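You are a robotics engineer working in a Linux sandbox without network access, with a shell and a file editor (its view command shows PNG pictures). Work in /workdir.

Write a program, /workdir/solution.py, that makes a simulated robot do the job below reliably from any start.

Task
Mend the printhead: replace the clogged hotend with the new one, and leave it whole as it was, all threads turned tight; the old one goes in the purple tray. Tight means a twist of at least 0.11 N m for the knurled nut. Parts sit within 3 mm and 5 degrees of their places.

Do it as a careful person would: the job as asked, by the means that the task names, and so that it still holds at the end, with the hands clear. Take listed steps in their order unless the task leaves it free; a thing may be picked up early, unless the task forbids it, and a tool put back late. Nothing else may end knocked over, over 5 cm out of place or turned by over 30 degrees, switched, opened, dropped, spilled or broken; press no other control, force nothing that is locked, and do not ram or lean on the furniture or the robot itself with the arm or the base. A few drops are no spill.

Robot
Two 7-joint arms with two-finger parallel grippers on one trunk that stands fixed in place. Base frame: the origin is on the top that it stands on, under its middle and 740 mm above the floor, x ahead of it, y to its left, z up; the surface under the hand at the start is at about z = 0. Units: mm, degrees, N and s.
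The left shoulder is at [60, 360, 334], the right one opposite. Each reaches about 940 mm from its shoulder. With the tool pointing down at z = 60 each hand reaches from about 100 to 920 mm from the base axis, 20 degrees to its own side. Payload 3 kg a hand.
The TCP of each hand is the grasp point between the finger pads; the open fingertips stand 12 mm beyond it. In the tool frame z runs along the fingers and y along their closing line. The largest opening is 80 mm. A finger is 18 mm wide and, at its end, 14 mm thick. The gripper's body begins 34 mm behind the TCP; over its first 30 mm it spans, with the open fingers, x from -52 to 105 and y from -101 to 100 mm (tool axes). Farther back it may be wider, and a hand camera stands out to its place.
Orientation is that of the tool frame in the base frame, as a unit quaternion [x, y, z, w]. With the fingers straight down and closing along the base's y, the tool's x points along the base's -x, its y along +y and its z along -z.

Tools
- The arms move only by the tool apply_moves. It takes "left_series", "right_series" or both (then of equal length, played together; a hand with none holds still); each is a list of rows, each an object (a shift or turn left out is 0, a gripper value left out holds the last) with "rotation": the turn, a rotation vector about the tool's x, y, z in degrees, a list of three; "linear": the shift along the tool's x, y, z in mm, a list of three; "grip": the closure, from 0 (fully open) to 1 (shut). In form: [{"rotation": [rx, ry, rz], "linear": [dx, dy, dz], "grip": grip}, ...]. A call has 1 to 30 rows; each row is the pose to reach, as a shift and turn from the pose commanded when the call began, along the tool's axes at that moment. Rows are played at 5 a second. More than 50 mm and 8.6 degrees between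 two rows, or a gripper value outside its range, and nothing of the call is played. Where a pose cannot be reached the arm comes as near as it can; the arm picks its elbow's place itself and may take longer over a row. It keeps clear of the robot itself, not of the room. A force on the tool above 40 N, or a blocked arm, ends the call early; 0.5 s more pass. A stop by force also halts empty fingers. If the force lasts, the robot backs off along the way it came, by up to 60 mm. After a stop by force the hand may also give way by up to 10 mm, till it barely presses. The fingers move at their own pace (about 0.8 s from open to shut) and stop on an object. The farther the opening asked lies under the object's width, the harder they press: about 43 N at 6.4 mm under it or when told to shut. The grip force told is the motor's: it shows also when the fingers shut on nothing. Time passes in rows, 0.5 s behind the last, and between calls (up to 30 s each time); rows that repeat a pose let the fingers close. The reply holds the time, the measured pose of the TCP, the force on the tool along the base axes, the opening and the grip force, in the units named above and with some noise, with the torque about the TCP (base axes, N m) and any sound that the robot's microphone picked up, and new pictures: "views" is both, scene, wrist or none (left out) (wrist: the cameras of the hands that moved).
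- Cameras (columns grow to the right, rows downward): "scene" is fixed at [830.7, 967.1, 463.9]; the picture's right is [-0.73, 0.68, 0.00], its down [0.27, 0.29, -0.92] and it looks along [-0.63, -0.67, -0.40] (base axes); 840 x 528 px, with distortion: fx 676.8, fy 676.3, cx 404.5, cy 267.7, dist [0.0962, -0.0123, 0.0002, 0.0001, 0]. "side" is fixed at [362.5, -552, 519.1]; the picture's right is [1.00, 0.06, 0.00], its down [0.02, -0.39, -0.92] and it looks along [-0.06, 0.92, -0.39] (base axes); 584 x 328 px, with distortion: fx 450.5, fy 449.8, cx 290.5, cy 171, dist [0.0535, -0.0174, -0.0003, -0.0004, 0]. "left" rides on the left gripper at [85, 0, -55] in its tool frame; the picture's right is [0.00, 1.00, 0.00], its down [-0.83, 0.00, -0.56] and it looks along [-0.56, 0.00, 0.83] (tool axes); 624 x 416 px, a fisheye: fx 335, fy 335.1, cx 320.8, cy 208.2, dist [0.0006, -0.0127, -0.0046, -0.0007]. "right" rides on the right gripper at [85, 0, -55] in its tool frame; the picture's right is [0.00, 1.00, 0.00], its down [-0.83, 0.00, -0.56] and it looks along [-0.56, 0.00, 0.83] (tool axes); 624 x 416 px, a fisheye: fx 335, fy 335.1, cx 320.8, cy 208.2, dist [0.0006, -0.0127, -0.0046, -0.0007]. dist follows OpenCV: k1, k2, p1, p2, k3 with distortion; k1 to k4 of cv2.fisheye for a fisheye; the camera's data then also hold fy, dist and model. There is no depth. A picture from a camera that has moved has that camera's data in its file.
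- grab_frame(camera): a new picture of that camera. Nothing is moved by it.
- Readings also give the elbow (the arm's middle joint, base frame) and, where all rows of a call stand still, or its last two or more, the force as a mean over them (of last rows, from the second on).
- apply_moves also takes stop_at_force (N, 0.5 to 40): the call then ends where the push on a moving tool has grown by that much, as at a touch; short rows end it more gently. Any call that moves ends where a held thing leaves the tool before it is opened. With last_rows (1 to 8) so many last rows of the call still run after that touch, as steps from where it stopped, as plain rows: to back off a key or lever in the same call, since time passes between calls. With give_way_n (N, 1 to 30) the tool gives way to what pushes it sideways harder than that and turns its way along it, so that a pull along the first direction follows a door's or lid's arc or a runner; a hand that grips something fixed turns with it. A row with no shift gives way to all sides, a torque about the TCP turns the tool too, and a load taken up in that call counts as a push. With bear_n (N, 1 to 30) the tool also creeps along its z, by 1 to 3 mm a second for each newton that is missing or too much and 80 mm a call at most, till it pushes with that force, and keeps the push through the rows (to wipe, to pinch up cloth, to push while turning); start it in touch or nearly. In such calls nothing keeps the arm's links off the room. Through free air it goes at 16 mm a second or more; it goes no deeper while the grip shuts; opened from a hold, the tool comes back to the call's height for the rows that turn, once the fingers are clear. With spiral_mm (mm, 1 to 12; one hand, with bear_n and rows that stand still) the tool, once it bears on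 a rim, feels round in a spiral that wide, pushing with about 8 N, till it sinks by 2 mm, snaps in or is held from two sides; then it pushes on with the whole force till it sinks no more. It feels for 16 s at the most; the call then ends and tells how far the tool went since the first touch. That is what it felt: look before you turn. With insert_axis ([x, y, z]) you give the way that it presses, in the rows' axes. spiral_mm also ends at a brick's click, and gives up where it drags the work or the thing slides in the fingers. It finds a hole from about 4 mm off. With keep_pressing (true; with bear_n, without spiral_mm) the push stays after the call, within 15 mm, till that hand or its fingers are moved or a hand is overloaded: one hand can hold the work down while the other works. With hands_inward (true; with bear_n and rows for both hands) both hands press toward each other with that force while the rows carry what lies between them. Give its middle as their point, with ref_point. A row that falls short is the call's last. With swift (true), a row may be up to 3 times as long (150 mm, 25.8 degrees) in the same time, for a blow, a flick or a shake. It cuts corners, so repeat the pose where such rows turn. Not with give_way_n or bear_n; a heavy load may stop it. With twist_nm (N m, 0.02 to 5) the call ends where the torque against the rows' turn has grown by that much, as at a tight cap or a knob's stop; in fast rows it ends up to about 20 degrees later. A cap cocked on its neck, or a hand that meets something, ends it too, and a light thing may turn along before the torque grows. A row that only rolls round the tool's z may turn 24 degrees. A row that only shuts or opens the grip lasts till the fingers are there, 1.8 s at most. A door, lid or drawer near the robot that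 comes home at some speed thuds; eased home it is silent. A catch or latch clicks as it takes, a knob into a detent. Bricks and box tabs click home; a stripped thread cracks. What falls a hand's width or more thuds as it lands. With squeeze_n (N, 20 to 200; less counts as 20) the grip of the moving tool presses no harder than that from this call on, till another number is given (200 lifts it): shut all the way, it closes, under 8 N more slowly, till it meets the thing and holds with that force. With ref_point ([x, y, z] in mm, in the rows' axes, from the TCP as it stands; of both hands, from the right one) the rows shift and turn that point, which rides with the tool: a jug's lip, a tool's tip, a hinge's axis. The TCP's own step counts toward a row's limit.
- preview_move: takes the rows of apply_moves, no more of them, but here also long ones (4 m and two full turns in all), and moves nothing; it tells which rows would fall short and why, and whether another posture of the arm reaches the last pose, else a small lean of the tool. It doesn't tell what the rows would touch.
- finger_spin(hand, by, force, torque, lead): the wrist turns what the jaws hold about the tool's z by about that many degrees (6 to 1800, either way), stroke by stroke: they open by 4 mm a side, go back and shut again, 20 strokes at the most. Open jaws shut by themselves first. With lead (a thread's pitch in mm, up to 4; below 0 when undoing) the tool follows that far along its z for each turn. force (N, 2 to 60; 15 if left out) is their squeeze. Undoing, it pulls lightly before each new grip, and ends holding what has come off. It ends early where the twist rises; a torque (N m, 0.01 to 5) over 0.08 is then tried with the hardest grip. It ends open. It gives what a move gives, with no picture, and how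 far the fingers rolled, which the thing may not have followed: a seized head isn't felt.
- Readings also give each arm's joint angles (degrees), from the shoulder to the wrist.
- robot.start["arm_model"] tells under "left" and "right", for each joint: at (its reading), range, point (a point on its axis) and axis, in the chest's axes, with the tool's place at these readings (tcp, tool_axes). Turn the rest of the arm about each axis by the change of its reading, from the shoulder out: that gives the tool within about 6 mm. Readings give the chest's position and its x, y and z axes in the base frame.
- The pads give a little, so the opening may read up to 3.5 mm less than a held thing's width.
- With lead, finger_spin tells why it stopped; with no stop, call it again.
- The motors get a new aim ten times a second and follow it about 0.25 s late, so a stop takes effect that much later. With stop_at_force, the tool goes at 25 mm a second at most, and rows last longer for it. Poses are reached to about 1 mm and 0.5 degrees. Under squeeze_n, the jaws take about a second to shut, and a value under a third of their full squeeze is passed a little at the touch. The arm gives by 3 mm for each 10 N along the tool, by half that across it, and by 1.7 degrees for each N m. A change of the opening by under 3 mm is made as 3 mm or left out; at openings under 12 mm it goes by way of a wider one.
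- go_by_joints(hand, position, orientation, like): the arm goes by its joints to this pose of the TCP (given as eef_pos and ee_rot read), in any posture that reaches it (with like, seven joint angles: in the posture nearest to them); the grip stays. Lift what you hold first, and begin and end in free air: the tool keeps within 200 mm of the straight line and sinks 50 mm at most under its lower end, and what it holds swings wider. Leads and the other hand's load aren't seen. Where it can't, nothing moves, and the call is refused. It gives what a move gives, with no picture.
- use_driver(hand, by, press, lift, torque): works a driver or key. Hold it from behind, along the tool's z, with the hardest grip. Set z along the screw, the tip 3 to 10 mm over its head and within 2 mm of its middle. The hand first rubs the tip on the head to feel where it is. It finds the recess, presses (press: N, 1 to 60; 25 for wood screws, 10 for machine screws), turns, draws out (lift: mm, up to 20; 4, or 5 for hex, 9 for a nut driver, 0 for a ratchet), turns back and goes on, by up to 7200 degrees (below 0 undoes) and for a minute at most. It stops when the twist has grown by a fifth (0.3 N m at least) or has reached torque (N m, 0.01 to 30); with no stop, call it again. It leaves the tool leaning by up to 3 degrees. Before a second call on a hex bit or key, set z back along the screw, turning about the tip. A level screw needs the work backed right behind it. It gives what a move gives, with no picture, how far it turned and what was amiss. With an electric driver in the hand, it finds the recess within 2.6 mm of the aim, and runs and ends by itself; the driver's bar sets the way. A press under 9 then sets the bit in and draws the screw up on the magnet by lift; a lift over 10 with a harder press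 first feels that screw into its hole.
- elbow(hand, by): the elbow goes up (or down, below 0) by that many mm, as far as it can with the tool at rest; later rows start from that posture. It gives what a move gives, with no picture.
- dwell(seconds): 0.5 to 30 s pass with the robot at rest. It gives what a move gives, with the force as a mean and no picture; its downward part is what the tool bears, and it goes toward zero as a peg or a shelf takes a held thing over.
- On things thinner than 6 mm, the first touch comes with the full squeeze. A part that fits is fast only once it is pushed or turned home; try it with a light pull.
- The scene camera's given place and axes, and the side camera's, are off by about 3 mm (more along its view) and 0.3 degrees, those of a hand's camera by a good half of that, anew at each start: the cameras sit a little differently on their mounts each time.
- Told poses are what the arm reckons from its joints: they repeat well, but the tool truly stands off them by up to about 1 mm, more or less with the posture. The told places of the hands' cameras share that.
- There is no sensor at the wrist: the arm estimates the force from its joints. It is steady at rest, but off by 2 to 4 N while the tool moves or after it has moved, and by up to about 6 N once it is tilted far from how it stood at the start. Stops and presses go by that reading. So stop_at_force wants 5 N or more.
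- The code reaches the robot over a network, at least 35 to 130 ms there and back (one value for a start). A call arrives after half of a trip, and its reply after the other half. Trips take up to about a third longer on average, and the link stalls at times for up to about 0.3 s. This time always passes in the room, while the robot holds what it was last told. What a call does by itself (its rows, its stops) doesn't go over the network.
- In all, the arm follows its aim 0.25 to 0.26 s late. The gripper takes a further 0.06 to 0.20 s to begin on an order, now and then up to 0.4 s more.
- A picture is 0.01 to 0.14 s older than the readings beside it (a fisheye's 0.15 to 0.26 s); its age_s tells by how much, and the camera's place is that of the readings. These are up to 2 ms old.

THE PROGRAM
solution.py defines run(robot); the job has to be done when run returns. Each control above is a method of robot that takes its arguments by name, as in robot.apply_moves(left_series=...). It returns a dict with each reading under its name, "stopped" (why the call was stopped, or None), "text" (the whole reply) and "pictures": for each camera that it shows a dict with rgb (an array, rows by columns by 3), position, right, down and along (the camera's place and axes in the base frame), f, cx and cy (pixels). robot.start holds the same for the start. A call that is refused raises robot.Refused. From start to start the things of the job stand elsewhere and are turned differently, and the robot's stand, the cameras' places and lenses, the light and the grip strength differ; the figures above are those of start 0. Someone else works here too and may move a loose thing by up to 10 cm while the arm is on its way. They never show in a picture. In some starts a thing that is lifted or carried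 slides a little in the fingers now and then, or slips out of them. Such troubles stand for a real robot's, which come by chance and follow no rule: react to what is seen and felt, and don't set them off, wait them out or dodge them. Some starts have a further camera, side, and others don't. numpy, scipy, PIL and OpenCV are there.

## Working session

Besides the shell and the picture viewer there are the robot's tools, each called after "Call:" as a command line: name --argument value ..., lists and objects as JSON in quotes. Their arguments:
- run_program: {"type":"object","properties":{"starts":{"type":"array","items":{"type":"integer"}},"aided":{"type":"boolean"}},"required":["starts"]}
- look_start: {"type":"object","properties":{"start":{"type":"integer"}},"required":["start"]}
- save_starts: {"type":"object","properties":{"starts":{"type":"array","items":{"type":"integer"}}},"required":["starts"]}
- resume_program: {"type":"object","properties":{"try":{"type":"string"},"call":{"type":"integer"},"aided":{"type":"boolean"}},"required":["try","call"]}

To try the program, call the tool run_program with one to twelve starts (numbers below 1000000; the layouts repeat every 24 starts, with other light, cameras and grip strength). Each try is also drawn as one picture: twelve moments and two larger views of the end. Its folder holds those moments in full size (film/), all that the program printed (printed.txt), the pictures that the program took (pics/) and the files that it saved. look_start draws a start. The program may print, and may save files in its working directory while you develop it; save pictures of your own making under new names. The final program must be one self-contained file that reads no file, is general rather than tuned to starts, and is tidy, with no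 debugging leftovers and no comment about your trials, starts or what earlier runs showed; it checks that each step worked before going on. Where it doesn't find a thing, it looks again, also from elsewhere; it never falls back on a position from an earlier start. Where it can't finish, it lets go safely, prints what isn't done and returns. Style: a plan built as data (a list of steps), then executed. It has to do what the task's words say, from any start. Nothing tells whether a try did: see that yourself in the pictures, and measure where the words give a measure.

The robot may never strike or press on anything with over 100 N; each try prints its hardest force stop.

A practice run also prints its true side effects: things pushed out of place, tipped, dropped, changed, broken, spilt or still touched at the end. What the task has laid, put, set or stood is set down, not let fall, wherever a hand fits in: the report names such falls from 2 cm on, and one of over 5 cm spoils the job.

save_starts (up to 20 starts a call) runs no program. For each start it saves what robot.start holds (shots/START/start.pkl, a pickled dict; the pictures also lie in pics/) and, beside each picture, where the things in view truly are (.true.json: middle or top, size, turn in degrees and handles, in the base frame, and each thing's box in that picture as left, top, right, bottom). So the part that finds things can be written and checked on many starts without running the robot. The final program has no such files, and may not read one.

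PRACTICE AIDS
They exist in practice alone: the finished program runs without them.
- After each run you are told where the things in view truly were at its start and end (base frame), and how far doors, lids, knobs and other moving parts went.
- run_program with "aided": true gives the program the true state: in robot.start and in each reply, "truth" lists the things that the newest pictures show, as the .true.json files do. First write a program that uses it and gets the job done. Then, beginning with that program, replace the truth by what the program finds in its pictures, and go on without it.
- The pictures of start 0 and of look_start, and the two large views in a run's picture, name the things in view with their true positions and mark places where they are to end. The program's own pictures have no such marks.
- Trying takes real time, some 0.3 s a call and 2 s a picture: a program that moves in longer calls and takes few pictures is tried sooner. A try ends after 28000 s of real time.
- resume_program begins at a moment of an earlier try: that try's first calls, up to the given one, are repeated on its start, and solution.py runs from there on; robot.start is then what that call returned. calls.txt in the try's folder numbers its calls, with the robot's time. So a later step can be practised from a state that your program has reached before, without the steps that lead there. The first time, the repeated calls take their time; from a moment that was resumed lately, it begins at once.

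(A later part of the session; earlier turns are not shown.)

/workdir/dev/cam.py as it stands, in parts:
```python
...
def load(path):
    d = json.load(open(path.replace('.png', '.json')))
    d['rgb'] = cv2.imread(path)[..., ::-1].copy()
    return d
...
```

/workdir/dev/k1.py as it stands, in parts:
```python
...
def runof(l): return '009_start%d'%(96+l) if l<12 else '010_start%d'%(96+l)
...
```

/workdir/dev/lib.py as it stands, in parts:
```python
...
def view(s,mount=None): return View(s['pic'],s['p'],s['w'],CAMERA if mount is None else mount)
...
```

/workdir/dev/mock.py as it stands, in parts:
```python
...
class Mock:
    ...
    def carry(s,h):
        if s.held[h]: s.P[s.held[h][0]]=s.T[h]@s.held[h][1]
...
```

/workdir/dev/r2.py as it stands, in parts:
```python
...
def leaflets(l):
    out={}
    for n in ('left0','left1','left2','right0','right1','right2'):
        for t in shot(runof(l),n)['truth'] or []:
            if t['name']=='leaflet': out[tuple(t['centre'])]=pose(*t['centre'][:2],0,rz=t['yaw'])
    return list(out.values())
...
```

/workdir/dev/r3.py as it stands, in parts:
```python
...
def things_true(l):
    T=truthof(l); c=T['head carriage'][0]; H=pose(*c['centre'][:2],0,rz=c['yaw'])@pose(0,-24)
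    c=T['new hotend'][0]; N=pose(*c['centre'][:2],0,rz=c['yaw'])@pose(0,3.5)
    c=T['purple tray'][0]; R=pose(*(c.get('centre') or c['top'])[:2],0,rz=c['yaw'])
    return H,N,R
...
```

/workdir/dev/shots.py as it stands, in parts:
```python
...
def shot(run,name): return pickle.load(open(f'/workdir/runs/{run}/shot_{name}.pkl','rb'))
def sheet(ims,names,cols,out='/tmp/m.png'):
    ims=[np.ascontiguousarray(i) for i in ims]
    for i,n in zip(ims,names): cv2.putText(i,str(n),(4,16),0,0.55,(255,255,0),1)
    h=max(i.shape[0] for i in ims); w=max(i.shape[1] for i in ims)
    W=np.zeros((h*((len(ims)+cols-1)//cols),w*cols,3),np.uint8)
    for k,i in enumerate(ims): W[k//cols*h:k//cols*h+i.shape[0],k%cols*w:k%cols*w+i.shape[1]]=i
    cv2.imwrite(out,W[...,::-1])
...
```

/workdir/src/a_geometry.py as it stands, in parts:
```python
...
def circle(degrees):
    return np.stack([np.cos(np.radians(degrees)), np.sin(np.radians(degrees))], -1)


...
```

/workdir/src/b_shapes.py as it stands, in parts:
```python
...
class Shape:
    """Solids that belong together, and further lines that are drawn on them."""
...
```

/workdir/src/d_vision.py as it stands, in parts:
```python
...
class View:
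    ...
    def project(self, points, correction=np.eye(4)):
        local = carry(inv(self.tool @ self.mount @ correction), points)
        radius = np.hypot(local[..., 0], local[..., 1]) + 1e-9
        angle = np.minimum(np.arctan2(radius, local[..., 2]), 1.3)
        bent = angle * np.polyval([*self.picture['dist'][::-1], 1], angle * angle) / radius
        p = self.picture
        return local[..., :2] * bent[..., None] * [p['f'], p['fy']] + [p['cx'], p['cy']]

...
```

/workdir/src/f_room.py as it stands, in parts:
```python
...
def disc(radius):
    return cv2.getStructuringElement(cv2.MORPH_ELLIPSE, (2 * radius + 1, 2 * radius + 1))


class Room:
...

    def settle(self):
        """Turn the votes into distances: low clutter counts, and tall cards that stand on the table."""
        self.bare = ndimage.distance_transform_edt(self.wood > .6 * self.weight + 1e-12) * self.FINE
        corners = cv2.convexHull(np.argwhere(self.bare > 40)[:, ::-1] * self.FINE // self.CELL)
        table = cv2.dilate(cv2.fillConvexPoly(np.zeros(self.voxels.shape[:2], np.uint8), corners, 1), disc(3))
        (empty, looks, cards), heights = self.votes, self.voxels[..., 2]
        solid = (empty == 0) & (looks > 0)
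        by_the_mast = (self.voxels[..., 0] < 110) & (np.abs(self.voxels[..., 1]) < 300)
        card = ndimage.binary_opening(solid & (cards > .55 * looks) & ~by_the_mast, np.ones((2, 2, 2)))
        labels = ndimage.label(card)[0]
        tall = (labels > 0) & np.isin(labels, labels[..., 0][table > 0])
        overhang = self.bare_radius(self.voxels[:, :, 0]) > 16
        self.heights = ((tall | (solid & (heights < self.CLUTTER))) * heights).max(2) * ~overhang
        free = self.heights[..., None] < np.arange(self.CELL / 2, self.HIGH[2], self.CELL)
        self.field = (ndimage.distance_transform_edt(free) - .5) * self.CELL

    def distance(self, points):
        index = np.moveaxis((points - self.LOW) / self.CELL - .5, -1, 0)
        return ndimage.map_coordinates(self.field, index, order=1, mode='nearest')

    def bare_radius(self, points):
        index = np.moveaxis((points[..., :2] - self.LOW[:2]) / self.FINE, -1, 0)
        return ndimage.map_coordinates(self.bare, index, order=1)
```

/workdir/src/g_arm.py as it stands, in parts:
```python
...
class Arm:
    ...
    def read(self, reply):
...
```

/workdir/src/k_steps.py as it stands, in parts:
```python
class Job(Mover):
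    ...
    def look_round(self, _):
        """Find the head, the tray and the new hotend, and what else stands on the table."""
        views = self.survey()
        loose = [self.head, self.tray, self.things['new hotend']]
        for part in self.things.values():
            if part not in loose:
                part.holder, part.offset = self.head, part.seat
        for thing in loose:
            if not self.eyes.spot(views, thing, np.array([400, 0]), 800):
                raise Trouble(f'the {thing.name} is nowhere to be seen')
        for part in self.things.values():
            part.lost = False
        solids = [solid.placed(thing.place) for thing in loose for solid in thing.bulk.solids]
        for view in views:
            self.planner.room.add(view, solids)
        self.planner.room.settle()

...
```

```bash
cd /workdir; cat dev/lib.py; echo ------; cat dev/mock.py; echo ------; cat dev/r4.py; echo -----; cat dev/r2.py; cat dev/k1.py | head -30
```

```text
import sys,glob,pickle,os,time; sys.path.insert(0,'/workdir/dev')
from shots import shot,sheet,gam
for _f in sorted(glob.glob('/workdir/src/[a-z]_*.py')): exec(compile(open(_f).read(),_f,'exec'))
np.set_printoptions(precision=2,suppress=True,linewidth=200)
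OFF = {'head carriage': 24, 'neck clamp': 0, 'cooling duct': -9, 'clogged hotend': -3.5, 'new hotend': -3.5}
def tpose(s,name,k=0):
    c=[t for t in s['truth'] if t['name']==name][k]
    ctr=c.get('centre') or c['top']; z=c['foot_top_z'][0] if 'foot_top_z' in c else 0
    return pose(ctr[0],ctr[1],z,rz=c['yaw'])@pose(0,-OFF.get(name,0),0)
def view(s,mount=None): return View(s['pic'],s['p'],s['w'],CAMERA if mount is None else mount)
def draw(v,shape,place,sc=3,pad=25,size=None):
    px,n,_=sight(v,shape,place,[0]); off=np.arange(-2,2.1,.5); c=v.contrast(px,n,off); k=c.argmax(1)
    x0,y0=np.maximum(px.min(0)-pad,0).astype(int); x1,y1=np.minimum(px.max(0)+pad,[624,416]).astype(int)
    if size: sc=min(size/(x1-x0),size/(y1-y0))
    im=cv2.resize(gam(v.picture['rgb'][y0:y1,x0:x1]),None,fx=sc,fy=sc,interpolation=cv2.INTER_CUBIC)
    for (u,w),kk,cc in zip(px,k,c.max(1)):
        cv2.circle(im,(int(((u-x0+.5)*sc-.5)*8),int(((w-y0+.5)*sc-.5)*8)),11,(0,0,255) if cc<4.5 else (0,255,0) if abs(off[kk])<.6 else (255,0,0),-1,cv2.LINE_AA,3)
    return im
------
from r3 import *
import traceback, builtins
NAMES=('left0','right0','right1','right2','left1','left2')
class Refused(Exception): pass
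def leaflet_gap(Ls,balls):
    out=np.inf
    for L in Ls:
        p=carry(inv(L),balls[...,:3]); a=np.array([-96,0.]); b=np.array([96,265.]); q=p[...,1:]
        def seg(a,b):
            t=np.clip((q-a)@(b-a)/((b-a)@(b-a)),0,1); return norm(q-a-t[...,None]*(b-a),axis=-1)
        d=np.minimum(seg(a,b),seg(np.array([96,0.]),b)); d=np.hypot(d,np.maximum(np.abs(p[...,0])-210,0))
        out=np.minimum(out,(d-balls[...,3]).min())
    return out
class Mock:
    Refused=Refused
    def __init__(s,l,seed=0,move=0,slip=0):
        s.l=l; s.rng=np.random.default_rng(seed); s.move=move; s.slip=slip; s.L=leaflets(l)
        st=pickle.load(open(f'/workdir/shots/{l}/start.pkl','rb')); s.q={h:np.array(st[h+'_joint angles'],float) for h in MIRROR}
        s.T={h:skeleton(h,s.q[h][None])[0][0] for h in MIRROR}; s.w={h:80. for h in MIRROR}; s.held={h:None for h in MIRROR}
        s.th=make_things(); H,N,R=things_true(l); s.P={n:H@t.seat for n,t in s.th.items() if t.seat is not None}; s.P.update({'carriage':H,'new hotend':N,'tray':R})
        s.clock=0; s.calls=0; s.pics=0; s.gap=np.inf; s.gapat=None; s.wound={'front nut':0,'rear nut':0}; s.start=s.reply(); s.swings=0; s.strokes=0; s.step=''
    def reply(s,stopped=None,text=''):
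        r={'stopped':stopped,'text':text,'clock':s.clock}
        for h in MIRROR:
            r.update({h+'_eef_pos':s.T[h][:3,3].tolist(),h+'_ee_rot':Rotation.from_matrix(s.T[h][:3,:3]).as_quat().tolist(),h+'_joint angles':s.q[h].tolist(),h+'_grip_width':s.w[h],h+'_grip_force':20. if s.held[h] else 0.,h+'_contact_force':[0,0,0],h+'_moment':[0,0,0]})
        return r
    def solve(s,h,T,q,lim=40):
        Q=postures(h,T,2.)
        if not len(Q): return None
        k=(((Q-q)**2).sum(1)).argmin(); return Q[k] if np.abs(Q[k]-q).max()<lim else None
    def check(s,h,Q):
        t,b=skeleton(h,Q); hb=hand_balls(s.w[h]); hs=np.tile(hb,(len(Q),1,1)); hs[...,:3]=hb[:,:3]@t[:,:3,:3].swapaxes(1,2)+t[:,None,:3,3]
        g=leaflet_gap(s.L,np.concatenate([hs,b[:,3:]],1))
        if g<s.gap: s.gap=g; s.gapat=s.step
    def tools(s,k): (key,rows),=[(a,b) for a,b in k.items() if a.endswith('series')]; h=key[:-7]; return h,rows,[s.T[h]@pose(*r['linear'],*r['rotation']) for r in rows]
    def preview_move(s,**k):
        h,rows,Ts=s.tools(k); q=s.q[h]
        for i,T in enumerate(Ts):
            q=s.solve(h,T,q)
            if q is None: return {'text':'hand would fall short: row %d'%(i+1)}
        return {'text':'every row is in reach'}
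    def carry(s,h):
        if s.held[h]: s.P[s.held[h][0]]=s.T[h]@s.held[h][1]
    def onhead(s,P): return norm((inv(s.P['carriage'])@P)[:2,3])<45
    def drop(s,h):
        n=s.held[h][0]; s.held[h]=None; P=s.P[n]; t=s.th[n]
        if s.onhead(P):
            m=motion(s.P['carriage']@t.seat,P); assert norm(m[:2])<1.5,(n,m)
            s.P[n]=s.P['carriage']@raised(t.seat,0 if t.period else min(s.wound[n],THREAD))
        else: s.P[n]=level(P,0)
    def apply_moves(s,stop_at_force=None,**k):
        h,rows,Ts=s.tools(k); assert 1<=len(rows)<=30; s.calls+=1; s.clock+=.5
        for r,T in zip(rows,Ts):
            m=motion(s.T[h],T); assert norm(m[:3])<=50 and (norm(m[3:])<=8.6 or norm(m[3:5])<.01 and abs(m[5])<=24.001),m
            s.clock+=.2; q=s.solve(h,T,s.q[h])
            if q is None: return s.reply()
            if s.held[h] and s.held[h][0] in s.wound and s.onhead(s.P[s.held[h][0]]) and s.P[s.held[h][0]][2,3]<98:
                n=s.held[h][0]; s.wound[n]=np.clip(s.wound[n]-m[5]*PITCH/360,0,THREAD+.01)
                if s.wound[n]<THREAD and m[2]<-1 and stop_at_force: return s.reply('force',"row's line")
            if stop_at_force and s.onhead(T) and T[2,3]<(67.5 if norm((inv(s.P['carriage'])@T)[:2,3])>10 else 60) and m[2]>0: return s.reply('force',"row's line")
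            s.T[h],s.q[h]=T,q; s.carry(h); s.check(h,q[None])
            if s.move and T[2,3]<100 and norm((T-s.P['new hotend'])[:2,3])<20:
                s.move=0
                for _ in range(99):
                    P=pose(*circle(s.rng.uniform(0,360))*s.rng.uniform(50,100))@s.P['new hotend']@pose(rz=s.rng.uniform(-30,30))
                    if all(s.th[n].bulk.distance(carry(inv(s.P[n]),P[:3,3]+5*UP))>s.th['new hotend'].radius+12 for n in s.P if n!='new hotend') and stand().distance(P[:3,3]+5*UP)>60 and leaflet_gap(s.L,np.r_[P[:3,3],60][None])>0 and s.job.planner.room.bare_radius(P[None,:3,3])>20: s.P['new hotend']=P; break
            if 'grip' in r:
                w=80*(1-r['grip']); assert 0<=w<=80
                if s.held[h] and w>s.th[s.held[h][0]].width: s.drop(h)
                if not s.held[h]:
                    c=[(norm((s.P[n]@t.grasp()-T)[:3,3]),n) for n,t in s.th.items() if t.width>w and s.w[h]>t.width]
                    if c and min(c)[0]<(12 if 'hot' in min(c)[1] else 7):
                        n=min(c)[1]; t=s.th[n]; P=s.P[n]; ax=T[:3,1]; yaw=np.degrees(np.arctan2(ax[1],ax[0]))
                        P=P@pose(rz=wrap(yaw-yaw_of(P),180)); s.held[h]=n,inv(T)@P; s.w[h]=t.width-1; s.strokes+=not t.period
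                    else: s.w[h]=w
        return s.reply()
    def go_by_joints(s,hand,position,orientation,like):
        like=np.array(like); T=skeleton(hand,like[None])[0][0]; s.calls+=1; s.swings+=1; s.clock+=.7+np.abs(like-s.q[hand]).max()/43
        s.check(hand,np.linspace(s.q[hand],like,40)); s.T[hand],s.q[hand]=T,like; s.carry(hand)
        if s.held[hand] and s.slip and not s.onhead(T) and s.rng.random()<s.slip and s.job.planner.room.bare_radius(T[None,:3,3])>40:
            n=s.held[hand][0]; s.drop(hand); s.P[n]=pose(*s.rng.normal(0,8,2))@s.P[n]@pose(rz=s.rng.normal(0,20)); return s.reply('lost','lost')
        return s.reply()
    def finger_spin(s,hand,**k): s.clock+=20; return s.reply(None,'rose to the torque')
    def grab_frame(s,camera):
        s.pics+=1
        for n in NAMES:
            sh=SHOTS.setdefault((s.l,n),None) or SHOTS.__setitem__((s.l,n),shot(runof(s.l),n)) or SHOTS[s.l,n]
            if n.startswith(camera) and norm(sh['p']-s.T[camera][:3,3])<3: return {'pictures':{camera:sh['pic']}}
        C=(s.T[camera]@CAMERA)[:3,:3]; return {'pictures':{camera:dict(sh['pic'],rgb=sh['pic']['rgb'],right=C[:,0],down=C[:,1],along=C[:,2],fake=True)}}
SHOTS={}
real_sightings=Eyes.sightings
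def m_match(self,view,thing,guess,spans,slack,shape=None):
    P=W.P[thing.name]; per=thing.period
    P=P@pose(rz=(lambda d: d-wrap(d,per) if per else d)(yaw_of(guess)-yaw_of(P))) if abs(P[2,2])>.99 else P
    m=np.abs(motion(guess,P)); ok=(m[:3]<np.array(spans[:3])+2.5+np.array([0,0,3])).all() and m[5]<spans[5]+3 and view.shows(carry(P,[[0,0,20 if thing.radius<50 else 60]])).all()|(thing.radius>60)|bool(thing.holder)
    return (.8,P@pose(*W.rng.normal(0,.15,2))) if ok else (.1,guess)
def m_sightings(self,views,thing,middle,span):
    if not views[-1].picture.get('fake'): return real_sightings(self,views,thing,middle,span)
    P=W.P[thing.name]; px=[v.project(P[None,:3,3])[0] for v in views]
    return [pose(*W.rng.normal(0,1,2))@P@pose(rz=W.rng.normal(0,3))] if any(10<u<614 and 10<v<287 for u,v in px) and np.abs(P[:2,3]-middle[:2]).max()<span else []
def m_cal(self,arm,views,places): self.head.put(W.P['carriage']); arm.doubt=.5
Eyes.match,Eyes.sightings,Eyes.calibrate=m_match,m_sightings,m_cal
def trial(l,verbose=False,**k):
    global W
    W=Mock(l,**k); job=W.job=Job(W); out=[]; t0=time.time(); notes=[]
    import lib
    lib.print=lambda *a: notes.append(' '.join(map(str,a)))
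    ok=True; tm=[]
    for step in PLAN:
        W.step=step[2]; t=time.time(); c=W.clock; sw=W.swings
        try: ok=perform(job,*step)
        except Exception: notes.append(traceback.format_exc()[-700:]); ok=False
        tm.append(time.time()-t)
        if verbose:
            th=job.things[step[1]]; builtins.print('  %-40s %.1fs cpu %.0f sim %d swings'%(step[2],tm[-1],W.clock-c,W.swings-sw),th.place[:3,3] if th.offset is not None else '',*[(a.hand[0],a.joints.round().astype(int).tolist()) for a in job.arms if np.abs(a.joints-a.rest).max()>40])
        if not ok: break
    del lib.print
    print(l,'OK ' if ok else 'FAIL '+step[2],job.worker and job.worker.hand,'sim %.0f calls %d swings %d pics %d strokes %d cpu %.0f max %.0f leaflet %.0f (%s)'%(W.clock,W.calls,W.swings,W.pics,W.strokes,time.time()-t0,max(tm),W.gap,W.gapat))
    for n in dict.fromkeys(notes): print('     ',n[:900],'x%d'%notes.count(n))
    return job
if __name__=='__main__':
    kw={a.split('=')[0]:float(a.split('=')[1]) if '.' in a else int(a.split('=')[1]) for a in sys.argv[1:] if '=' in a}
    for l in [int(a) for a in sys.argv[1:] if a.isdigit()] or range(24): trial(l,'-v' in sys.argv,**kw)
------
from r3 import *
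ims=[]
for l in range(24):
    room=room_of(l); H,N,R=things_true(l); out=[]
    for L in leaflets(l):
        if norm((L-H)[:2,3])>520: continue
        g=np.array([[x,y,z] for x in np.linspace(-210,210,22) for h in np.linspace(.1,1,10) for y,z in ((-96+192*h,265*h),)]); d=room.distance(carry(L,g)); k=d.argmax()
        out.append('worst %.0f at %s, >10: %.0f%%'%(d[k],g[k].round(),100*(d>10).mean()))
    print(l,out)
    im=cv2.applyColorMap((room.heights/290*255).astype(np.uint8),cv2.COLORMAP_TURBO)[...,::-1]; im=cv2.resize(im,None,fx=3,fy=3,interpolation=0).copy()
    im[(room.bare>40)&(cv2.resize(room.heights,None,fx=3,fy=3,interpolation=0)==0)]=(150,120,60)
    px=lambda p: np.rint((p[...,:2]-room.LOW[:2])/4).astype(np.int32)[...,::-1]
    for L in leaflets(l): cv2.polylines(im,[px(carry(L,[[-210,-96,0],[210,-96,0],[210,96,0],[-210,96,0]]))],True,(255,255,255))
    cv2.circle(im,px(H[:3,3]).tolist(),34,(0,255,0)); cv2.circle(im,px(N[:3,3]).tolist(),6,(255,0,0),-1); cv2.circle(im,px(R[:3,3]).tolist(),14,(255,0,255))
    for y in (-360,0,360): cv2.circle(im,px(np.array([60*(y!=0),y,0])).tolist(),16,(255,255,255),2)
    ims.append(im[::-1,::-1][40:290,50:440])
sheet(ims,range(24),4)
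-----
from lib import *
from k1 import runof
import json
def truthof(l):
    T={}
    for f in sorted(glob.glob(f'/workdir/shots/{l}/pics/*.true.json')):
        d=json.load(open(f))
        for t in (d if isinstance(d,list) else d.get('things',d)): T.setdefault(t['name'],[]).append(t)
    return T
def leaflets(l):
    out={}
    for n in ('left0','left1','left2','right0','right1','right2'):
        for t in shot(runof(l),n)['truth'] or []:
            if t['name']=='leaflet': out[tuple(t['centre'])]=pose(*t['centre'][:2],0,rz=t['yaw'])
    return list(out.values())
if __name__=='__main__':
  for l in (0,2,4,7,10,13,16,19,22):
    for n in ('left0','left1','left2','right0','right1','right2'):
        s=shot(runof(l),n); v=view(s); L=leaflets(l)[0]
        g=np.array([[x,-96+193*h,265*h] for x in np.linspace(-190,190,20) for h in np.linspace(.1,.9,12)]); P=carry(L,g); ok=v.shows(P)
        if ok.sum()<100: continue
        px=np.rint(v.project(P[ok])).astype(int); t=v.tones[px[:,1],px[:,0]]
        front=(carry(inv(L),v.eye)-[0,-96,0])@[0,-265,193]>0
        print(l,n,'front' if front else 'back',np.percentile(t,[15,50,85],axis=0).T.round(2).tolist())
  for l in (0,3,7,11,12,19):
    v=view(shot(runof(l),'right0')); print('grey',l,np.percentile(v.tones[60:200,250:400].reshape(-1,3),[5,50,95],axis=0).T.round(2).tolist())
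  for l,n in ((20,'right0'),(20,'right1'),(20,'left1')):
    v=view(shot(runof(l),n)); print('floor',l,np.percentile(v.tones[150:280,100:500].reshape(-1,3),[5,50,95],axis=0).T.round(2).tolist())
from lib import *
def feats(rgb):
    x=np.log(cv2.GaussianBlur(rgb.astype(np.float32),(0,0),1.0)+8)
    return np.dstack([x[...,0]-x[...,1],x[...,1]-x[...,2],x.mean(2)])
def runof(l): return '009_start%d'%(96+l) if l<12 else '010_start%d'%(96+l)
def woodcol(F):
    c=np.array([.12,.25]); m=None
    for r in (.15,.09,.06,.05):
        m=(np.abs(F[::4,::4,0]-c[0])<r*.6)&(np.abs(F[::4,::4,1]-c[1])<r)&(F[::4,::4,2]>4.65); c=np.median(F[::4,::4][m],0)
    return c,m.mean()
if __name__=='__main__':
  for l in range(24):
    out=[]
    for n in ('left0','left1','left2','right0','right1','right2'):
        s=shot(runof(l),n); c,m=woodcol(feats(s['pic']['rgb'])); out.append('%.2f %.2f %.2f(%2d)'%(*c,m*100))
    print(l,' | '.join(out))
```

```bash
cd /workdir; ls; ls runs; ls dev; nproc; free -g; cat dev/xb.py | head -120
```

```text
__pycache__
dev
pics
runs
shots
solution.py
src
start0
003_start0
004_start4
005_start0
005_start1
005_start12
005_start16
005_start18
005_start2
005_start20
005_start3
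005_start5
005_start6
005_start7
005_start8
006_start28
006_start4
006_start52
006_start76
007_start28
007_start4
007_start52
007_start76
008_start1
008_start25
008_start49
008_start73
009_start100
009_start101
009_start102
009_start103
009_start104
009_start105
009_start106
009_start107
009_start96
009_start97
009_start98
009_start99
010_start108
010_start109
010_start110
010_start111
010_start112
010_start113
010_start114
010_start115
010_start116
010_start117
010_start118
010_start119
011_start4
012_start4
013_start4
b1.py
b2.py
b3.py
base.py
c1.py
c2.py
c3.py
c4.py
c5.py
c6.py
cal.py
cam.py
e1.py
e10.py
e2.py
e3.py
e4.py
e5.py
e6.py
e7.py
e8.py
e9.py
fit0.py
k1.py
k2.py
kin.py
lay.py
lg.py
lib.py
m1.py
mk.sh
mock.py
mont.py
r1.py
r2.py
r3.py
r4.py
rect.py
s1.py
shots.py
t1.py
t2.py
t3.py
xb.py
2
               total        used        free      shared  buff/cache   available
Mem:               3           0           3           0           0           3
Swap:              0           0           0

import pickle, time, os
np.set_printoptions(precision=2, suppress=True, linewidth=220)
LOG = open('log.txt', 'a')
def log(*a): print(*a, file=LOG, flush=True)
def tr(rep, *names): return [(x['name'][:6], x.get('centre'), x.get('yaw'), x.get('tilt')) for x in rep.get('truth', []) if x['name'] in names]
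def upright(place, y, z, turn=0, x=0): return place @ pose(x, y, z, rz=turn - 90) @ pose(ry=180)
class X:
    def __init__(s, robot, hand, mount):
        s.r, s.h, s.mount = robot, hand, mount; s.t = time.time(); s.aim = None
        s.take(robot.start, 'start')
    def take(s, rep, what=''):
        s.rep = rep; h = s.h
        s.T = pose(*rep[h + '_eef_pos']); s.T[:3, :3] = Rotation.from_quat(rep[h + '_ee_rot']).as_matrix()
        s.F = np.array(rep.get(h + '_mean force', rep[h + '_contact_force']), float); s.w = rep[h + '_grip_width']; s.q = np.array(rep[h + '_joint angles'])
        if s.aim is None: s.aim = s.T
        t = time.time()
        extra = [l[:70] for l in rep['text'].split('\n') if not l.startswith(('left_', 'right_', 'chest', 'clock', 'hardest', 'stops so', 'right joints', 'left joints'))]
        log('%6.1f %3.0fs %-8s' % (rep['clock'], t - s.t, what), s.T[:3, 3], 'err', motion(s.aim, s.T), 'F', s.F, 'Mz', rep[h + '_moment'][2], 'w', s.w, rep[h + '_grip_force'], 'j7', round(s.q[6]), *extra); s.t = t
        if rep['stopped'] and "row's line" in rep['text']:
            way = [A @ pose(*motion(A, B) * k / 20) for A, B in zip(s.way, s.way[1:]) for k in range(21)]
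            s.aim = min(way, key=lambda A: norm(motion(A, s.T)))
        elif rep['stopped'] or norm(motion(s.aim, s.T)[:3]) > 2.5: s.aim = s.T
        return rep
    def play(s, ways, what='rows', **kw):
        while ways:
            part, ways = ways[:30], ways[30:]; rows = []
            for T, w in part:
                m = motion(s.aim, T); rows.append({'linear': m[:3].tolist(), 'rotation': m[3:].tolist()})
                if w is not None: rows[-1]['grip'] = 1 - w / 80
            s.way = [s.aim] + [T for T, w in part]; s.aim = part[-1][0]
            if s.take(s.r.apply_moves(**{s.h + '_series': rows}, **kw), what)['stopped']: return True
        return False
    def line(s, A, B, step=40.):
        m = motion(A, B); n = max(1, int(np.ceil(max(norm(m[:3]) / step, norm(m[3:]) / 8.3))))
        return [A @ pose(*m * k / n) for k in range(1, n + 1)]
    def go(s, *Ts, w=None, step=40., hold=0, what='go', **kw):
        ways, A = [], s.aim
        for B in Ts: ways += s.line(A, B, step); A = B
        return s.play([(T, w) for T in ways + ways[-1:] * hold], what, **kw)
    def width(s, w, **kw): return s.play([(s.aim, w)], 'grip %.0f' % w, **kw)
    def joints(s, T, like):
        s.aim = T
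        s.take(s.r.go_by_joints(hand=s.h, position=T[:3, 3].tolist(), orientation=Rotation.from_matrix(T[:3, :3]).as_quat().tolist(), like=list(map(float, like))), 'joints')
    def hop(s, T):
        Q, E, W = ik(s.h, T[:3, 3], T[:3, :3]); s.joints(T, Q[np.argmin(np.abs(Q[:, 2]) + np.abs(Q[:, 4]))])
    def look(s, name, *names):
        rep = s.r.grab_frame(camera=s.h); pic = rep['pictures'][s.h]
        pickle.dump(dict(pic=pic, p=s.T[:3, 3], R=s.T[:3, :3], w=s.w, q=s.q, truth=rep.get('truth'), name=name), open('shot_%s.pkl' % name, 'wb'))
        log('        look', name, tr(rep, *names))
        return View(pic, s.T[:3, 3], s.w, s.mount)
def raised(T, dz): return pose(z=dz) @ T
def locate(v, shape, guess, spans, slack, what=''):
    P, sc = snap([v], shape, guess, spans); P, sh = fit([v], shape, P, slack)
    log('        fit', what, motion(guess, P), 'score %.2f share %.2f' % (sc, sh)); return P
```

```bash
cd /workdir; cat dev/r3.py; cat dev/shots.py; cat dev/lay.py | head -40; python3 - <<'E'
import json,glob
for f in sorted(glob.glob('/workdir/shots/4/pics/*.true.json')):
    d=json.load(open(f)); print(f)
    for t in (d if isinstance(d,list) else d.get('things',d)):
        if t['name']=='leaflet': print(t)
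E
```

```text
from r2 import *
import kin
def things_true(l):
    T=truthof(l); c=T['head carriage'][0]; H=pose(*c['centre'][:2],0,rz=c['yaw'])@pose(0,-24)
    c=T['new hotend'][0]; N=pose(*c['centre'][:2],0,rz=c['yaw'])@pose(0,3.5)
    c=T['purple tray'][0]; R=pose(*(c.get('centre') or c['top'])[:2],0,rz=c['yaw'])
    return H,N,R
def room_of(l):
    H,N,R=things_true(l); room=Room()
    solids=[box(None,58,-54,102,0,13).placed(H),box(None,31,-45,92,0,66).placed(H),box(None,29,-29,29,0,104).placed(H),box(None,11,-35,28,0,22).placed(N),box(None,70,-55,55,0,28,corner=12).placed(R)]
    for n in ('left0','left1','left2','right0','right1','right2'): room.add(view(shot(runof(l),n)),solids)
    room.settle(); return room
if __name__=='__main__':
    T=kin.down(30,20); P=pose(400,100,100); P[:3,:3]=T
    for h in ('left','right'):
        Q=postures(h,P); t,b=skeleton(h,Q); print(len(Q),np.abs(t-P).max())
    ims=[]
    for l in range(24):
        t=time.time(); room=room_of(l); dt=time.time()-t
        im=cv2.applyColorMap((room.heights/280*255).astype(np.uint8),cv2.COLORMAP_TURBO)[...,::-1]; im=cv2.resize(im,None,fx=3,fy=3,interpolation=0).copy()
        im[room.bare>40]=(150,120,60)
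        px=lambda p: np.rint((p[...,:2]-room.LOW[:2])/4).astype(np.int32)[...,::-1]
        H,N,R=things_true(l)
        for L in leaflets(l): cv2.polylines(im,[px(carry(L,[[-210,-96,0],[210,-96,0],[210,96,0],[-210,96,0]]))],True,(255,255,255))
        cv2.polylines(im,[px(carry(H,[[-58,-54,0],[58,-54,0],[58,102,0],[-58,102,0]]))],True,(0,255,0)); cv2.circle(im,px(H[:3,3]).tolist(),34,(0,255,0))
        cv2.circle(im,px(N[:3,3]).tolist(),6,(255,0,0),-1); cv2.circle(im,px(R[:3,3]).tolist(),14,(255,0,255))
        for y in (-360,0,360): cv2.circle(im,px(np.array([60*(y!=0),y,0])).tolist(),16,(255,255,255),2)
        ims.append(im[::-1,::-1]); 
    print(dt)
    sheet(ims[:12],range(12),4,'/tmp/m.png'); sheet(ims[12:],range(12,24),4,'/tmp/m2.png')
import sys,pickle,cv2,numpy as np
def shot(run,name): return pickle.load(open(f'/workdir/runs/{run}/shot_{name}.pkl','rb'))
def sheet(ims,names,cols,out='/tmp/m.png'):
    ims=[np.ascontiguousarray(i) for i in ims]
    for i,n in zip(ims,names): cv2.putText(i,str(n),(4,16),0,0.55,(255,255,0),1)
    h=max(i.shape[0] for i in ims); w=max(i.shape[1] for i in ims)
    W=np.zeros((h*((len(ims)+cols-1)//cols),w*cols,3),np.uint8)
    for k,i in enumerate(ims): W[k//cols*h:k//cols*h+i.shape[0],k%cols*w:k%cols*w+i.shape[1]]=i
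    cv2.imwrite(out,W[...,::-1])
def gam(im,g=0.65): return (255*(im/255.)**g).astype(np.uint8)
if __name__=='__main__':
    run,cols,sc,crop=sys.argv[1:5]; x0,y0,x1,y1=map(int,crop.split(','))
    names=sys.argv[5:]
    ims=[cv2.resize(gam(shot(n.split(':')[0] if ':' in n else run,n.split(':')[-1])['pic']['rgb'][y0:y1,x0:x1]),None,fx=float(sc),fy=float(sc),interpolation=cv2.INTER_CUBIC) for n in names]
    sheet(ims,names,int(cols))
import sys; sys.path.insert(0,'/workdir/dev')
from cam import *
import collections
for s in range(24):
    T=truth(s); d=collections.OrderedDict()
    for t in T: d.setdefault(t['name'],t)
    skip=('neck clamp','cooling duct','fan shroud','head fan','fan grille','clogged hotend')
    print(s, '; '.join('%s %s y%s%s'%(n[:14],[int(v) for v in (t.get('centre') or t.get('top'))[:2]],t.get('yaw'), '' if n in('head carriage','new hotend') else ' '+str([int(v) for v in t.get('size',[])])) for n,t in d.items() if n not in skip and 'nut' not in n))
/workdir/shots/4/pics/000_left.true.json
{'name': 'leaflet', 'centre': [360.0, -526.0, 133.0], 'size': [420.0, 193.0, 265.0], 'yaw': 142.0, 'tilt': 0, 'foot_top_z': [0.0, 265.0], 'box': [-47, -123, 132, 194]}
/workdir/shots/4/pics/000_right.true.json
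{'name': 'leaflet', 'centre': [360.0, -526.0, 133.0], 'size': [420.0, 193.0, 265.0], 'yaw': 142.0, 'tilt': 0, 'foot_top_z': [0.0, 265.0], 'box': [134, -148, 655, 328]}
/workdir/shots/4/pics/000_scene.true.json
{'name': 'leaflet', 'centre': [360.0, -526.0, 133.0], 'size': [420.0, 193.0, 265.0], 'yaw': 142.0, 'tilt': 0, 'foot_top_z': [0.0, 265.0], 'box': [406, 116, 705, 348]}
/workdir/shots/4/pics/000_side.true.json
{'name': 'leaflet', 'centre': [360.0, -526.0, 133.0], 'size': [420.0, 193.0, 265.0], 'yaw': 142.0, 'tilt': 0, 'foot_top_z': [0.0, 265.0], 'box': [29, -3, 273, 183]}
```

```bash
cd /workdir; python3 - <<'E'
from PIL import Image
import glob
ims=[]
for l in (4,10,14,22):
    f=glob.glob(f'/workdir/shots/{l}/pics/*scene.png')[0]
    ims.append(Image.open(f).convert('RGB').resize((840,528)))
W=Image.new('RGB',(1680,1056))
for i,im in enumerate(ims): W.paste(im,((i%2)*840,(i//2)*528))
W.save('/tmp/m.png')
E
```

```text
(no output)
```

View /tmp/m.png

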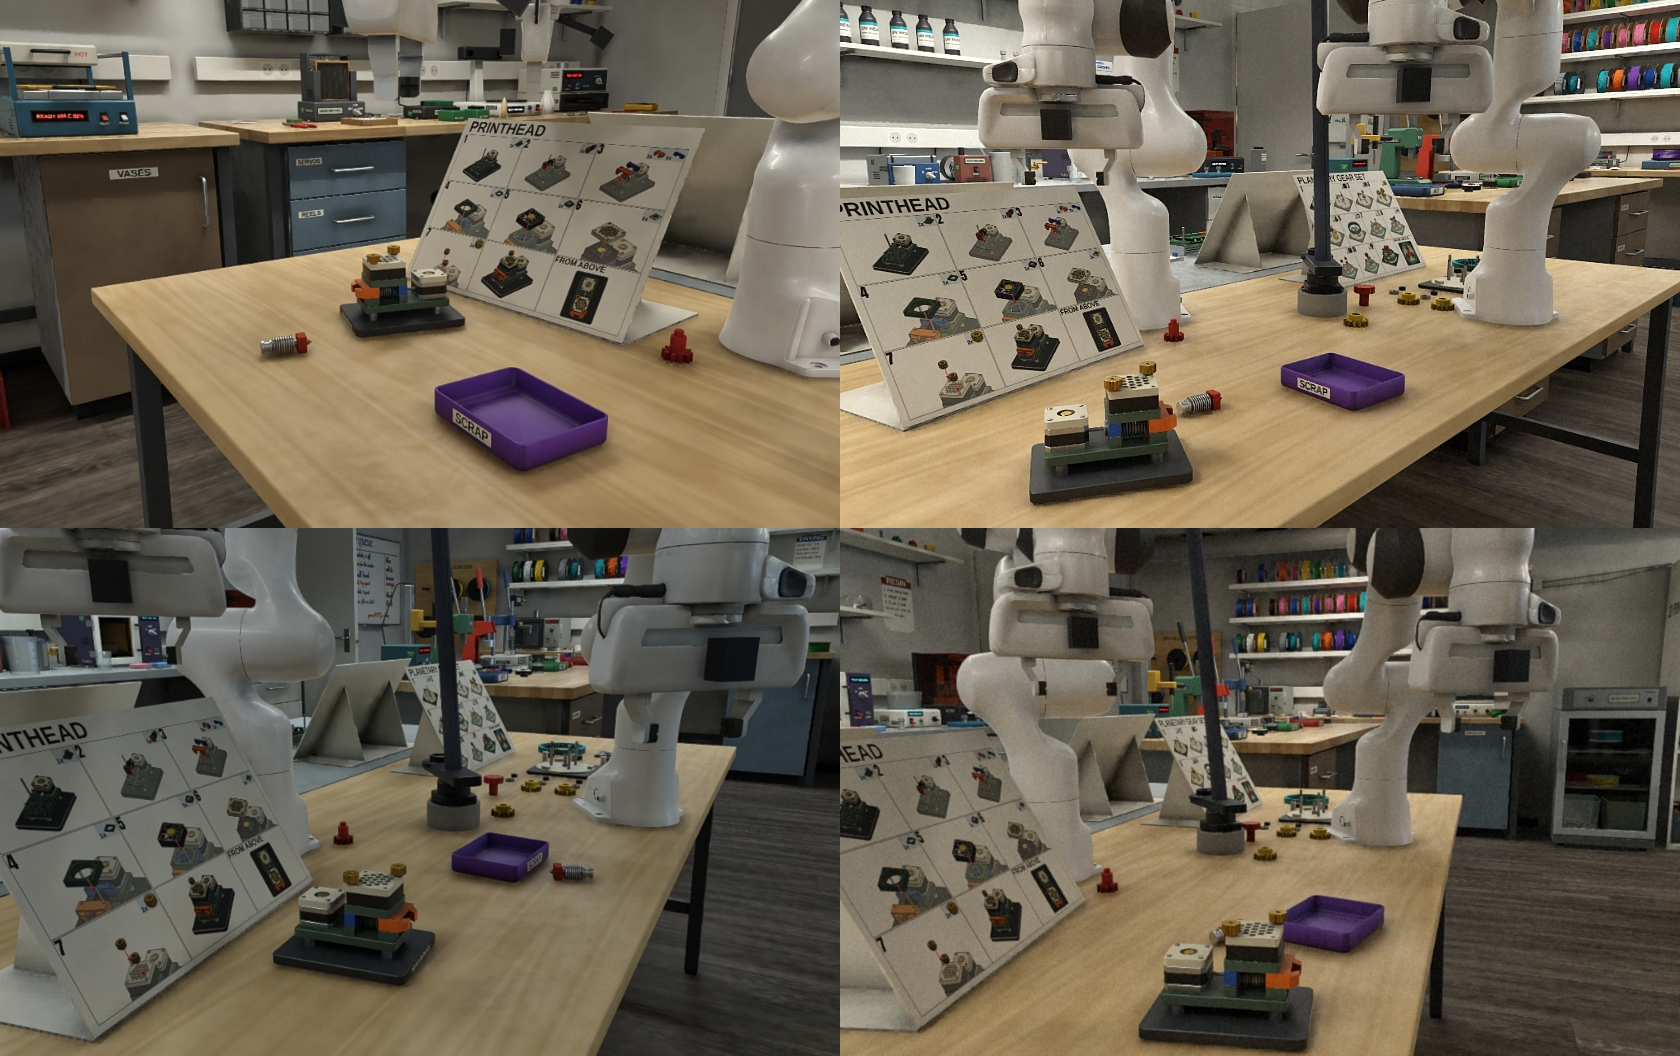

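```bash
cd /workdir; python3 - <<'E'
import re
p='src/f_room.py'; s=open(p).read()
s=s.replace('''    def settle(self):
        """Turn the votes into distances: low clutter counts, and tall cards that stand on the table."""''','''    def settle(self, solids):
        """Turn the votes into distances: low clutter counts, and tall cards that stand on the table."""''')
s=s.replace('''        overhang = self.bare_radius(self.voxels[:, :, 0]) > 16
        self.heights = ((tall | (solid & (heights < self.CLUTTER))) * heights).max(2) * ~overhang
''','''        feet = self.voxels[:, :, 0]
        clear = (self.bare_radius(feet) > 16) | (Shape(solids).distance(feet) < 24)
        self.heights = ((tall | (solid & (heights < self.CLUTTER))) * heights).max(2) * ~clear
''')
open(p,'w').write(s)
p='src/k_steps.py'; s=open(p).read()
s=s.replace("self.planner.room.settle()","self.planner.room.settle(solids)")
open(p,'w').write(s)
p='dev/r3.py'; s=open(p).read()
s=s.replace("room.settle()","room.settle(solids)")
open(p,'w').write(s)
p='dev/r4.py'; s=open(p).read()
s=s.replace("(-96+192*h,265*h)","(-96+105*h,265*h)")
open(p,'w').write(s)
p='dev/mock.py'; s=open(p).read()
s=s.replace("b=np.array([96,265.])","b=np.array([9,265.])")
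open(p,'w').write(s)
E
cd dev; time python3 r4.py
```

```text
0 ['worst 33 at [-210.    9.  265.], >10: 5%']
1 ['worst 27 at [-210.    9.  265.], >10: 2%']
2 ['worst 32 at [-210.    9.  265.], >10: 12%']
3 ['worst 32 at [-210.    9.  265.], >10: 5%']
4 ['worst 97 at [210.   9. 265.], >10: 19%', 'worst 92 at [210.   9. 265.], >10: 18%']
5 ['worst 19 at [-210.    9.  265.], >10: 4%']
6 ['worst 29 at [150.   9. 265.], >10: 10%']
7 ['worst 28 at [210.   9. 265.], >10: 5%']
8 ['worst 22 at [ 50.   9. 265.], >10: 6%']
9 ['worst 31 at [210.   9. 265.], >10: 4%']
10 ['worst 119 at [210.   9. 265.], >10: 21%']
11 ['worst 74 at [-210.    9.  265.], >10: 13%']
12 ['worst 37 at [-210.    9.  265.], >10: 5%']
13 ['worst 27 at [-210.   -2.  238.], >10: 2%']
14 ['worst 100 at [210.   9. 265.], >10: 19%', 'worst 67 at [210.   9. 265.], >10: 17%']
15 ['worst 65 at [150.   9. 265.], >10: 11%']
16 ['worst 46 at [210.   9. 265.], >10: 13%']
17 ['worst 27 at [-210.    9.  265.], >10: 10%']
18 ['worst 84 at [-210.    9.  265.], >10: 10%']
19 ['worst 36 at [210.   9. 265.], >10: 12%']
20 []
21 ['worst 24 at [210.   9. 265.], >10: 4%']
22 ['worst 111 at [210.   9. 265.], >10: 20%']
23 ['worst 46 at [210.   9. 265.], >10: 8%']
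real	0m34.533s
user	0m33.413s
sys	0m1.779s
```

View /tmp/m.png

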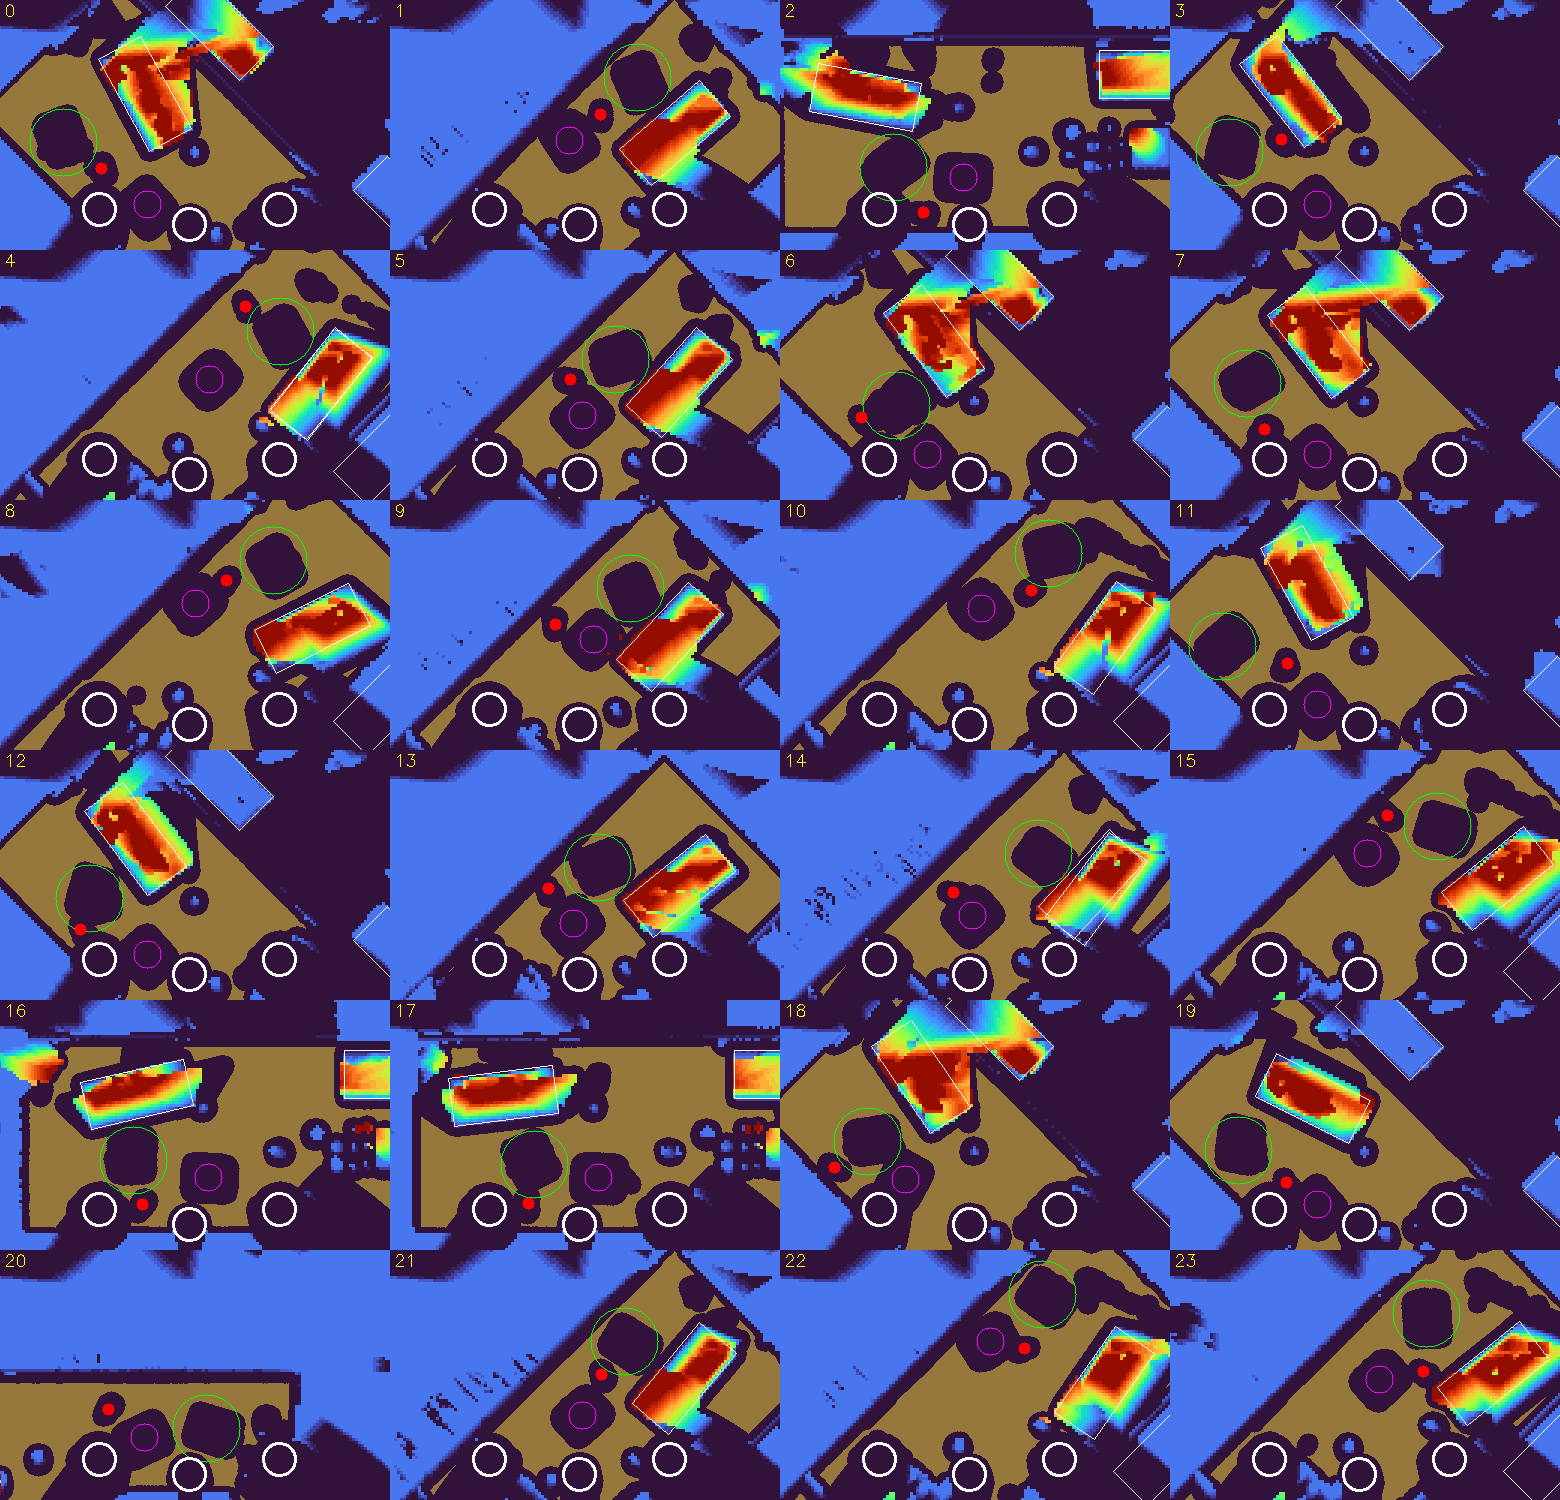

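```bash
cd /workdir/dev; cat > r5.py <<'E'
from r3 import *
ims=[];names=[]
for l in map(int,sys.argv[1:]):
    H,N,R=things_true(l); L=min(leaflets(l),key=lambda L:norm((L-H)[:2,3]))
    for n in ('left0','left1','left2','right0','right1','right2'):
        v=view(shot(runof(l),n))
        red, green, bright = np.moveaxis(cv2.GaussianBlur(v.tones, (0, 0), .8), 2, 0)
        wood = (np.abs(red) < .075) & (green > -.1) & (green < .2) & (bright > -1.1)
        grey = (np.abs(red + .21) < .045) & (np.abs(green + .35) < .065) & (bright > -.45)
        card = (np.abs(red + .11) < .06) & (np.abs(green + .19) < .1) & ((bright > -.35) | (green > -.16))
        wood, grey, card = (cv2.morphologyEx(mask.astype(np.uint8), cv2.MORPH_OPEN, disc(radius)) for mask, radius in ((wood, 2), (grey, 4), (card, 1)))
        im=v.picture['rgb'].copy(); im[wood>0]=im[wood>0]*[.5,1,.5]; im[grey>0]=im[grey>0]*[.4,.4,1]; im[card>0]=im[card>0]*[1,.6,.6]
        for a,b in (([-210,-96,0],[-210,9,265]),([210,-96,0],[210,9,265]),([-210,9,265],[210,9,265]),([-210,-96,0],[210,-96,0])):
            P=carry(L,np.linspace(a,b,30)); ok=carry(inv(v.tool@v.mount),P)[:,2]>10
            for u in v.project(P[ok]): cv2.circle(im,np.rint(u).astype(int).tolist(),1,(255,255,0),-1)
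        ims.append(im[:300]); names.append(f'{l} {n}')
sheet(ims,names,3)
E
python3 r5.py 10 18
```

```text
(no output)
```

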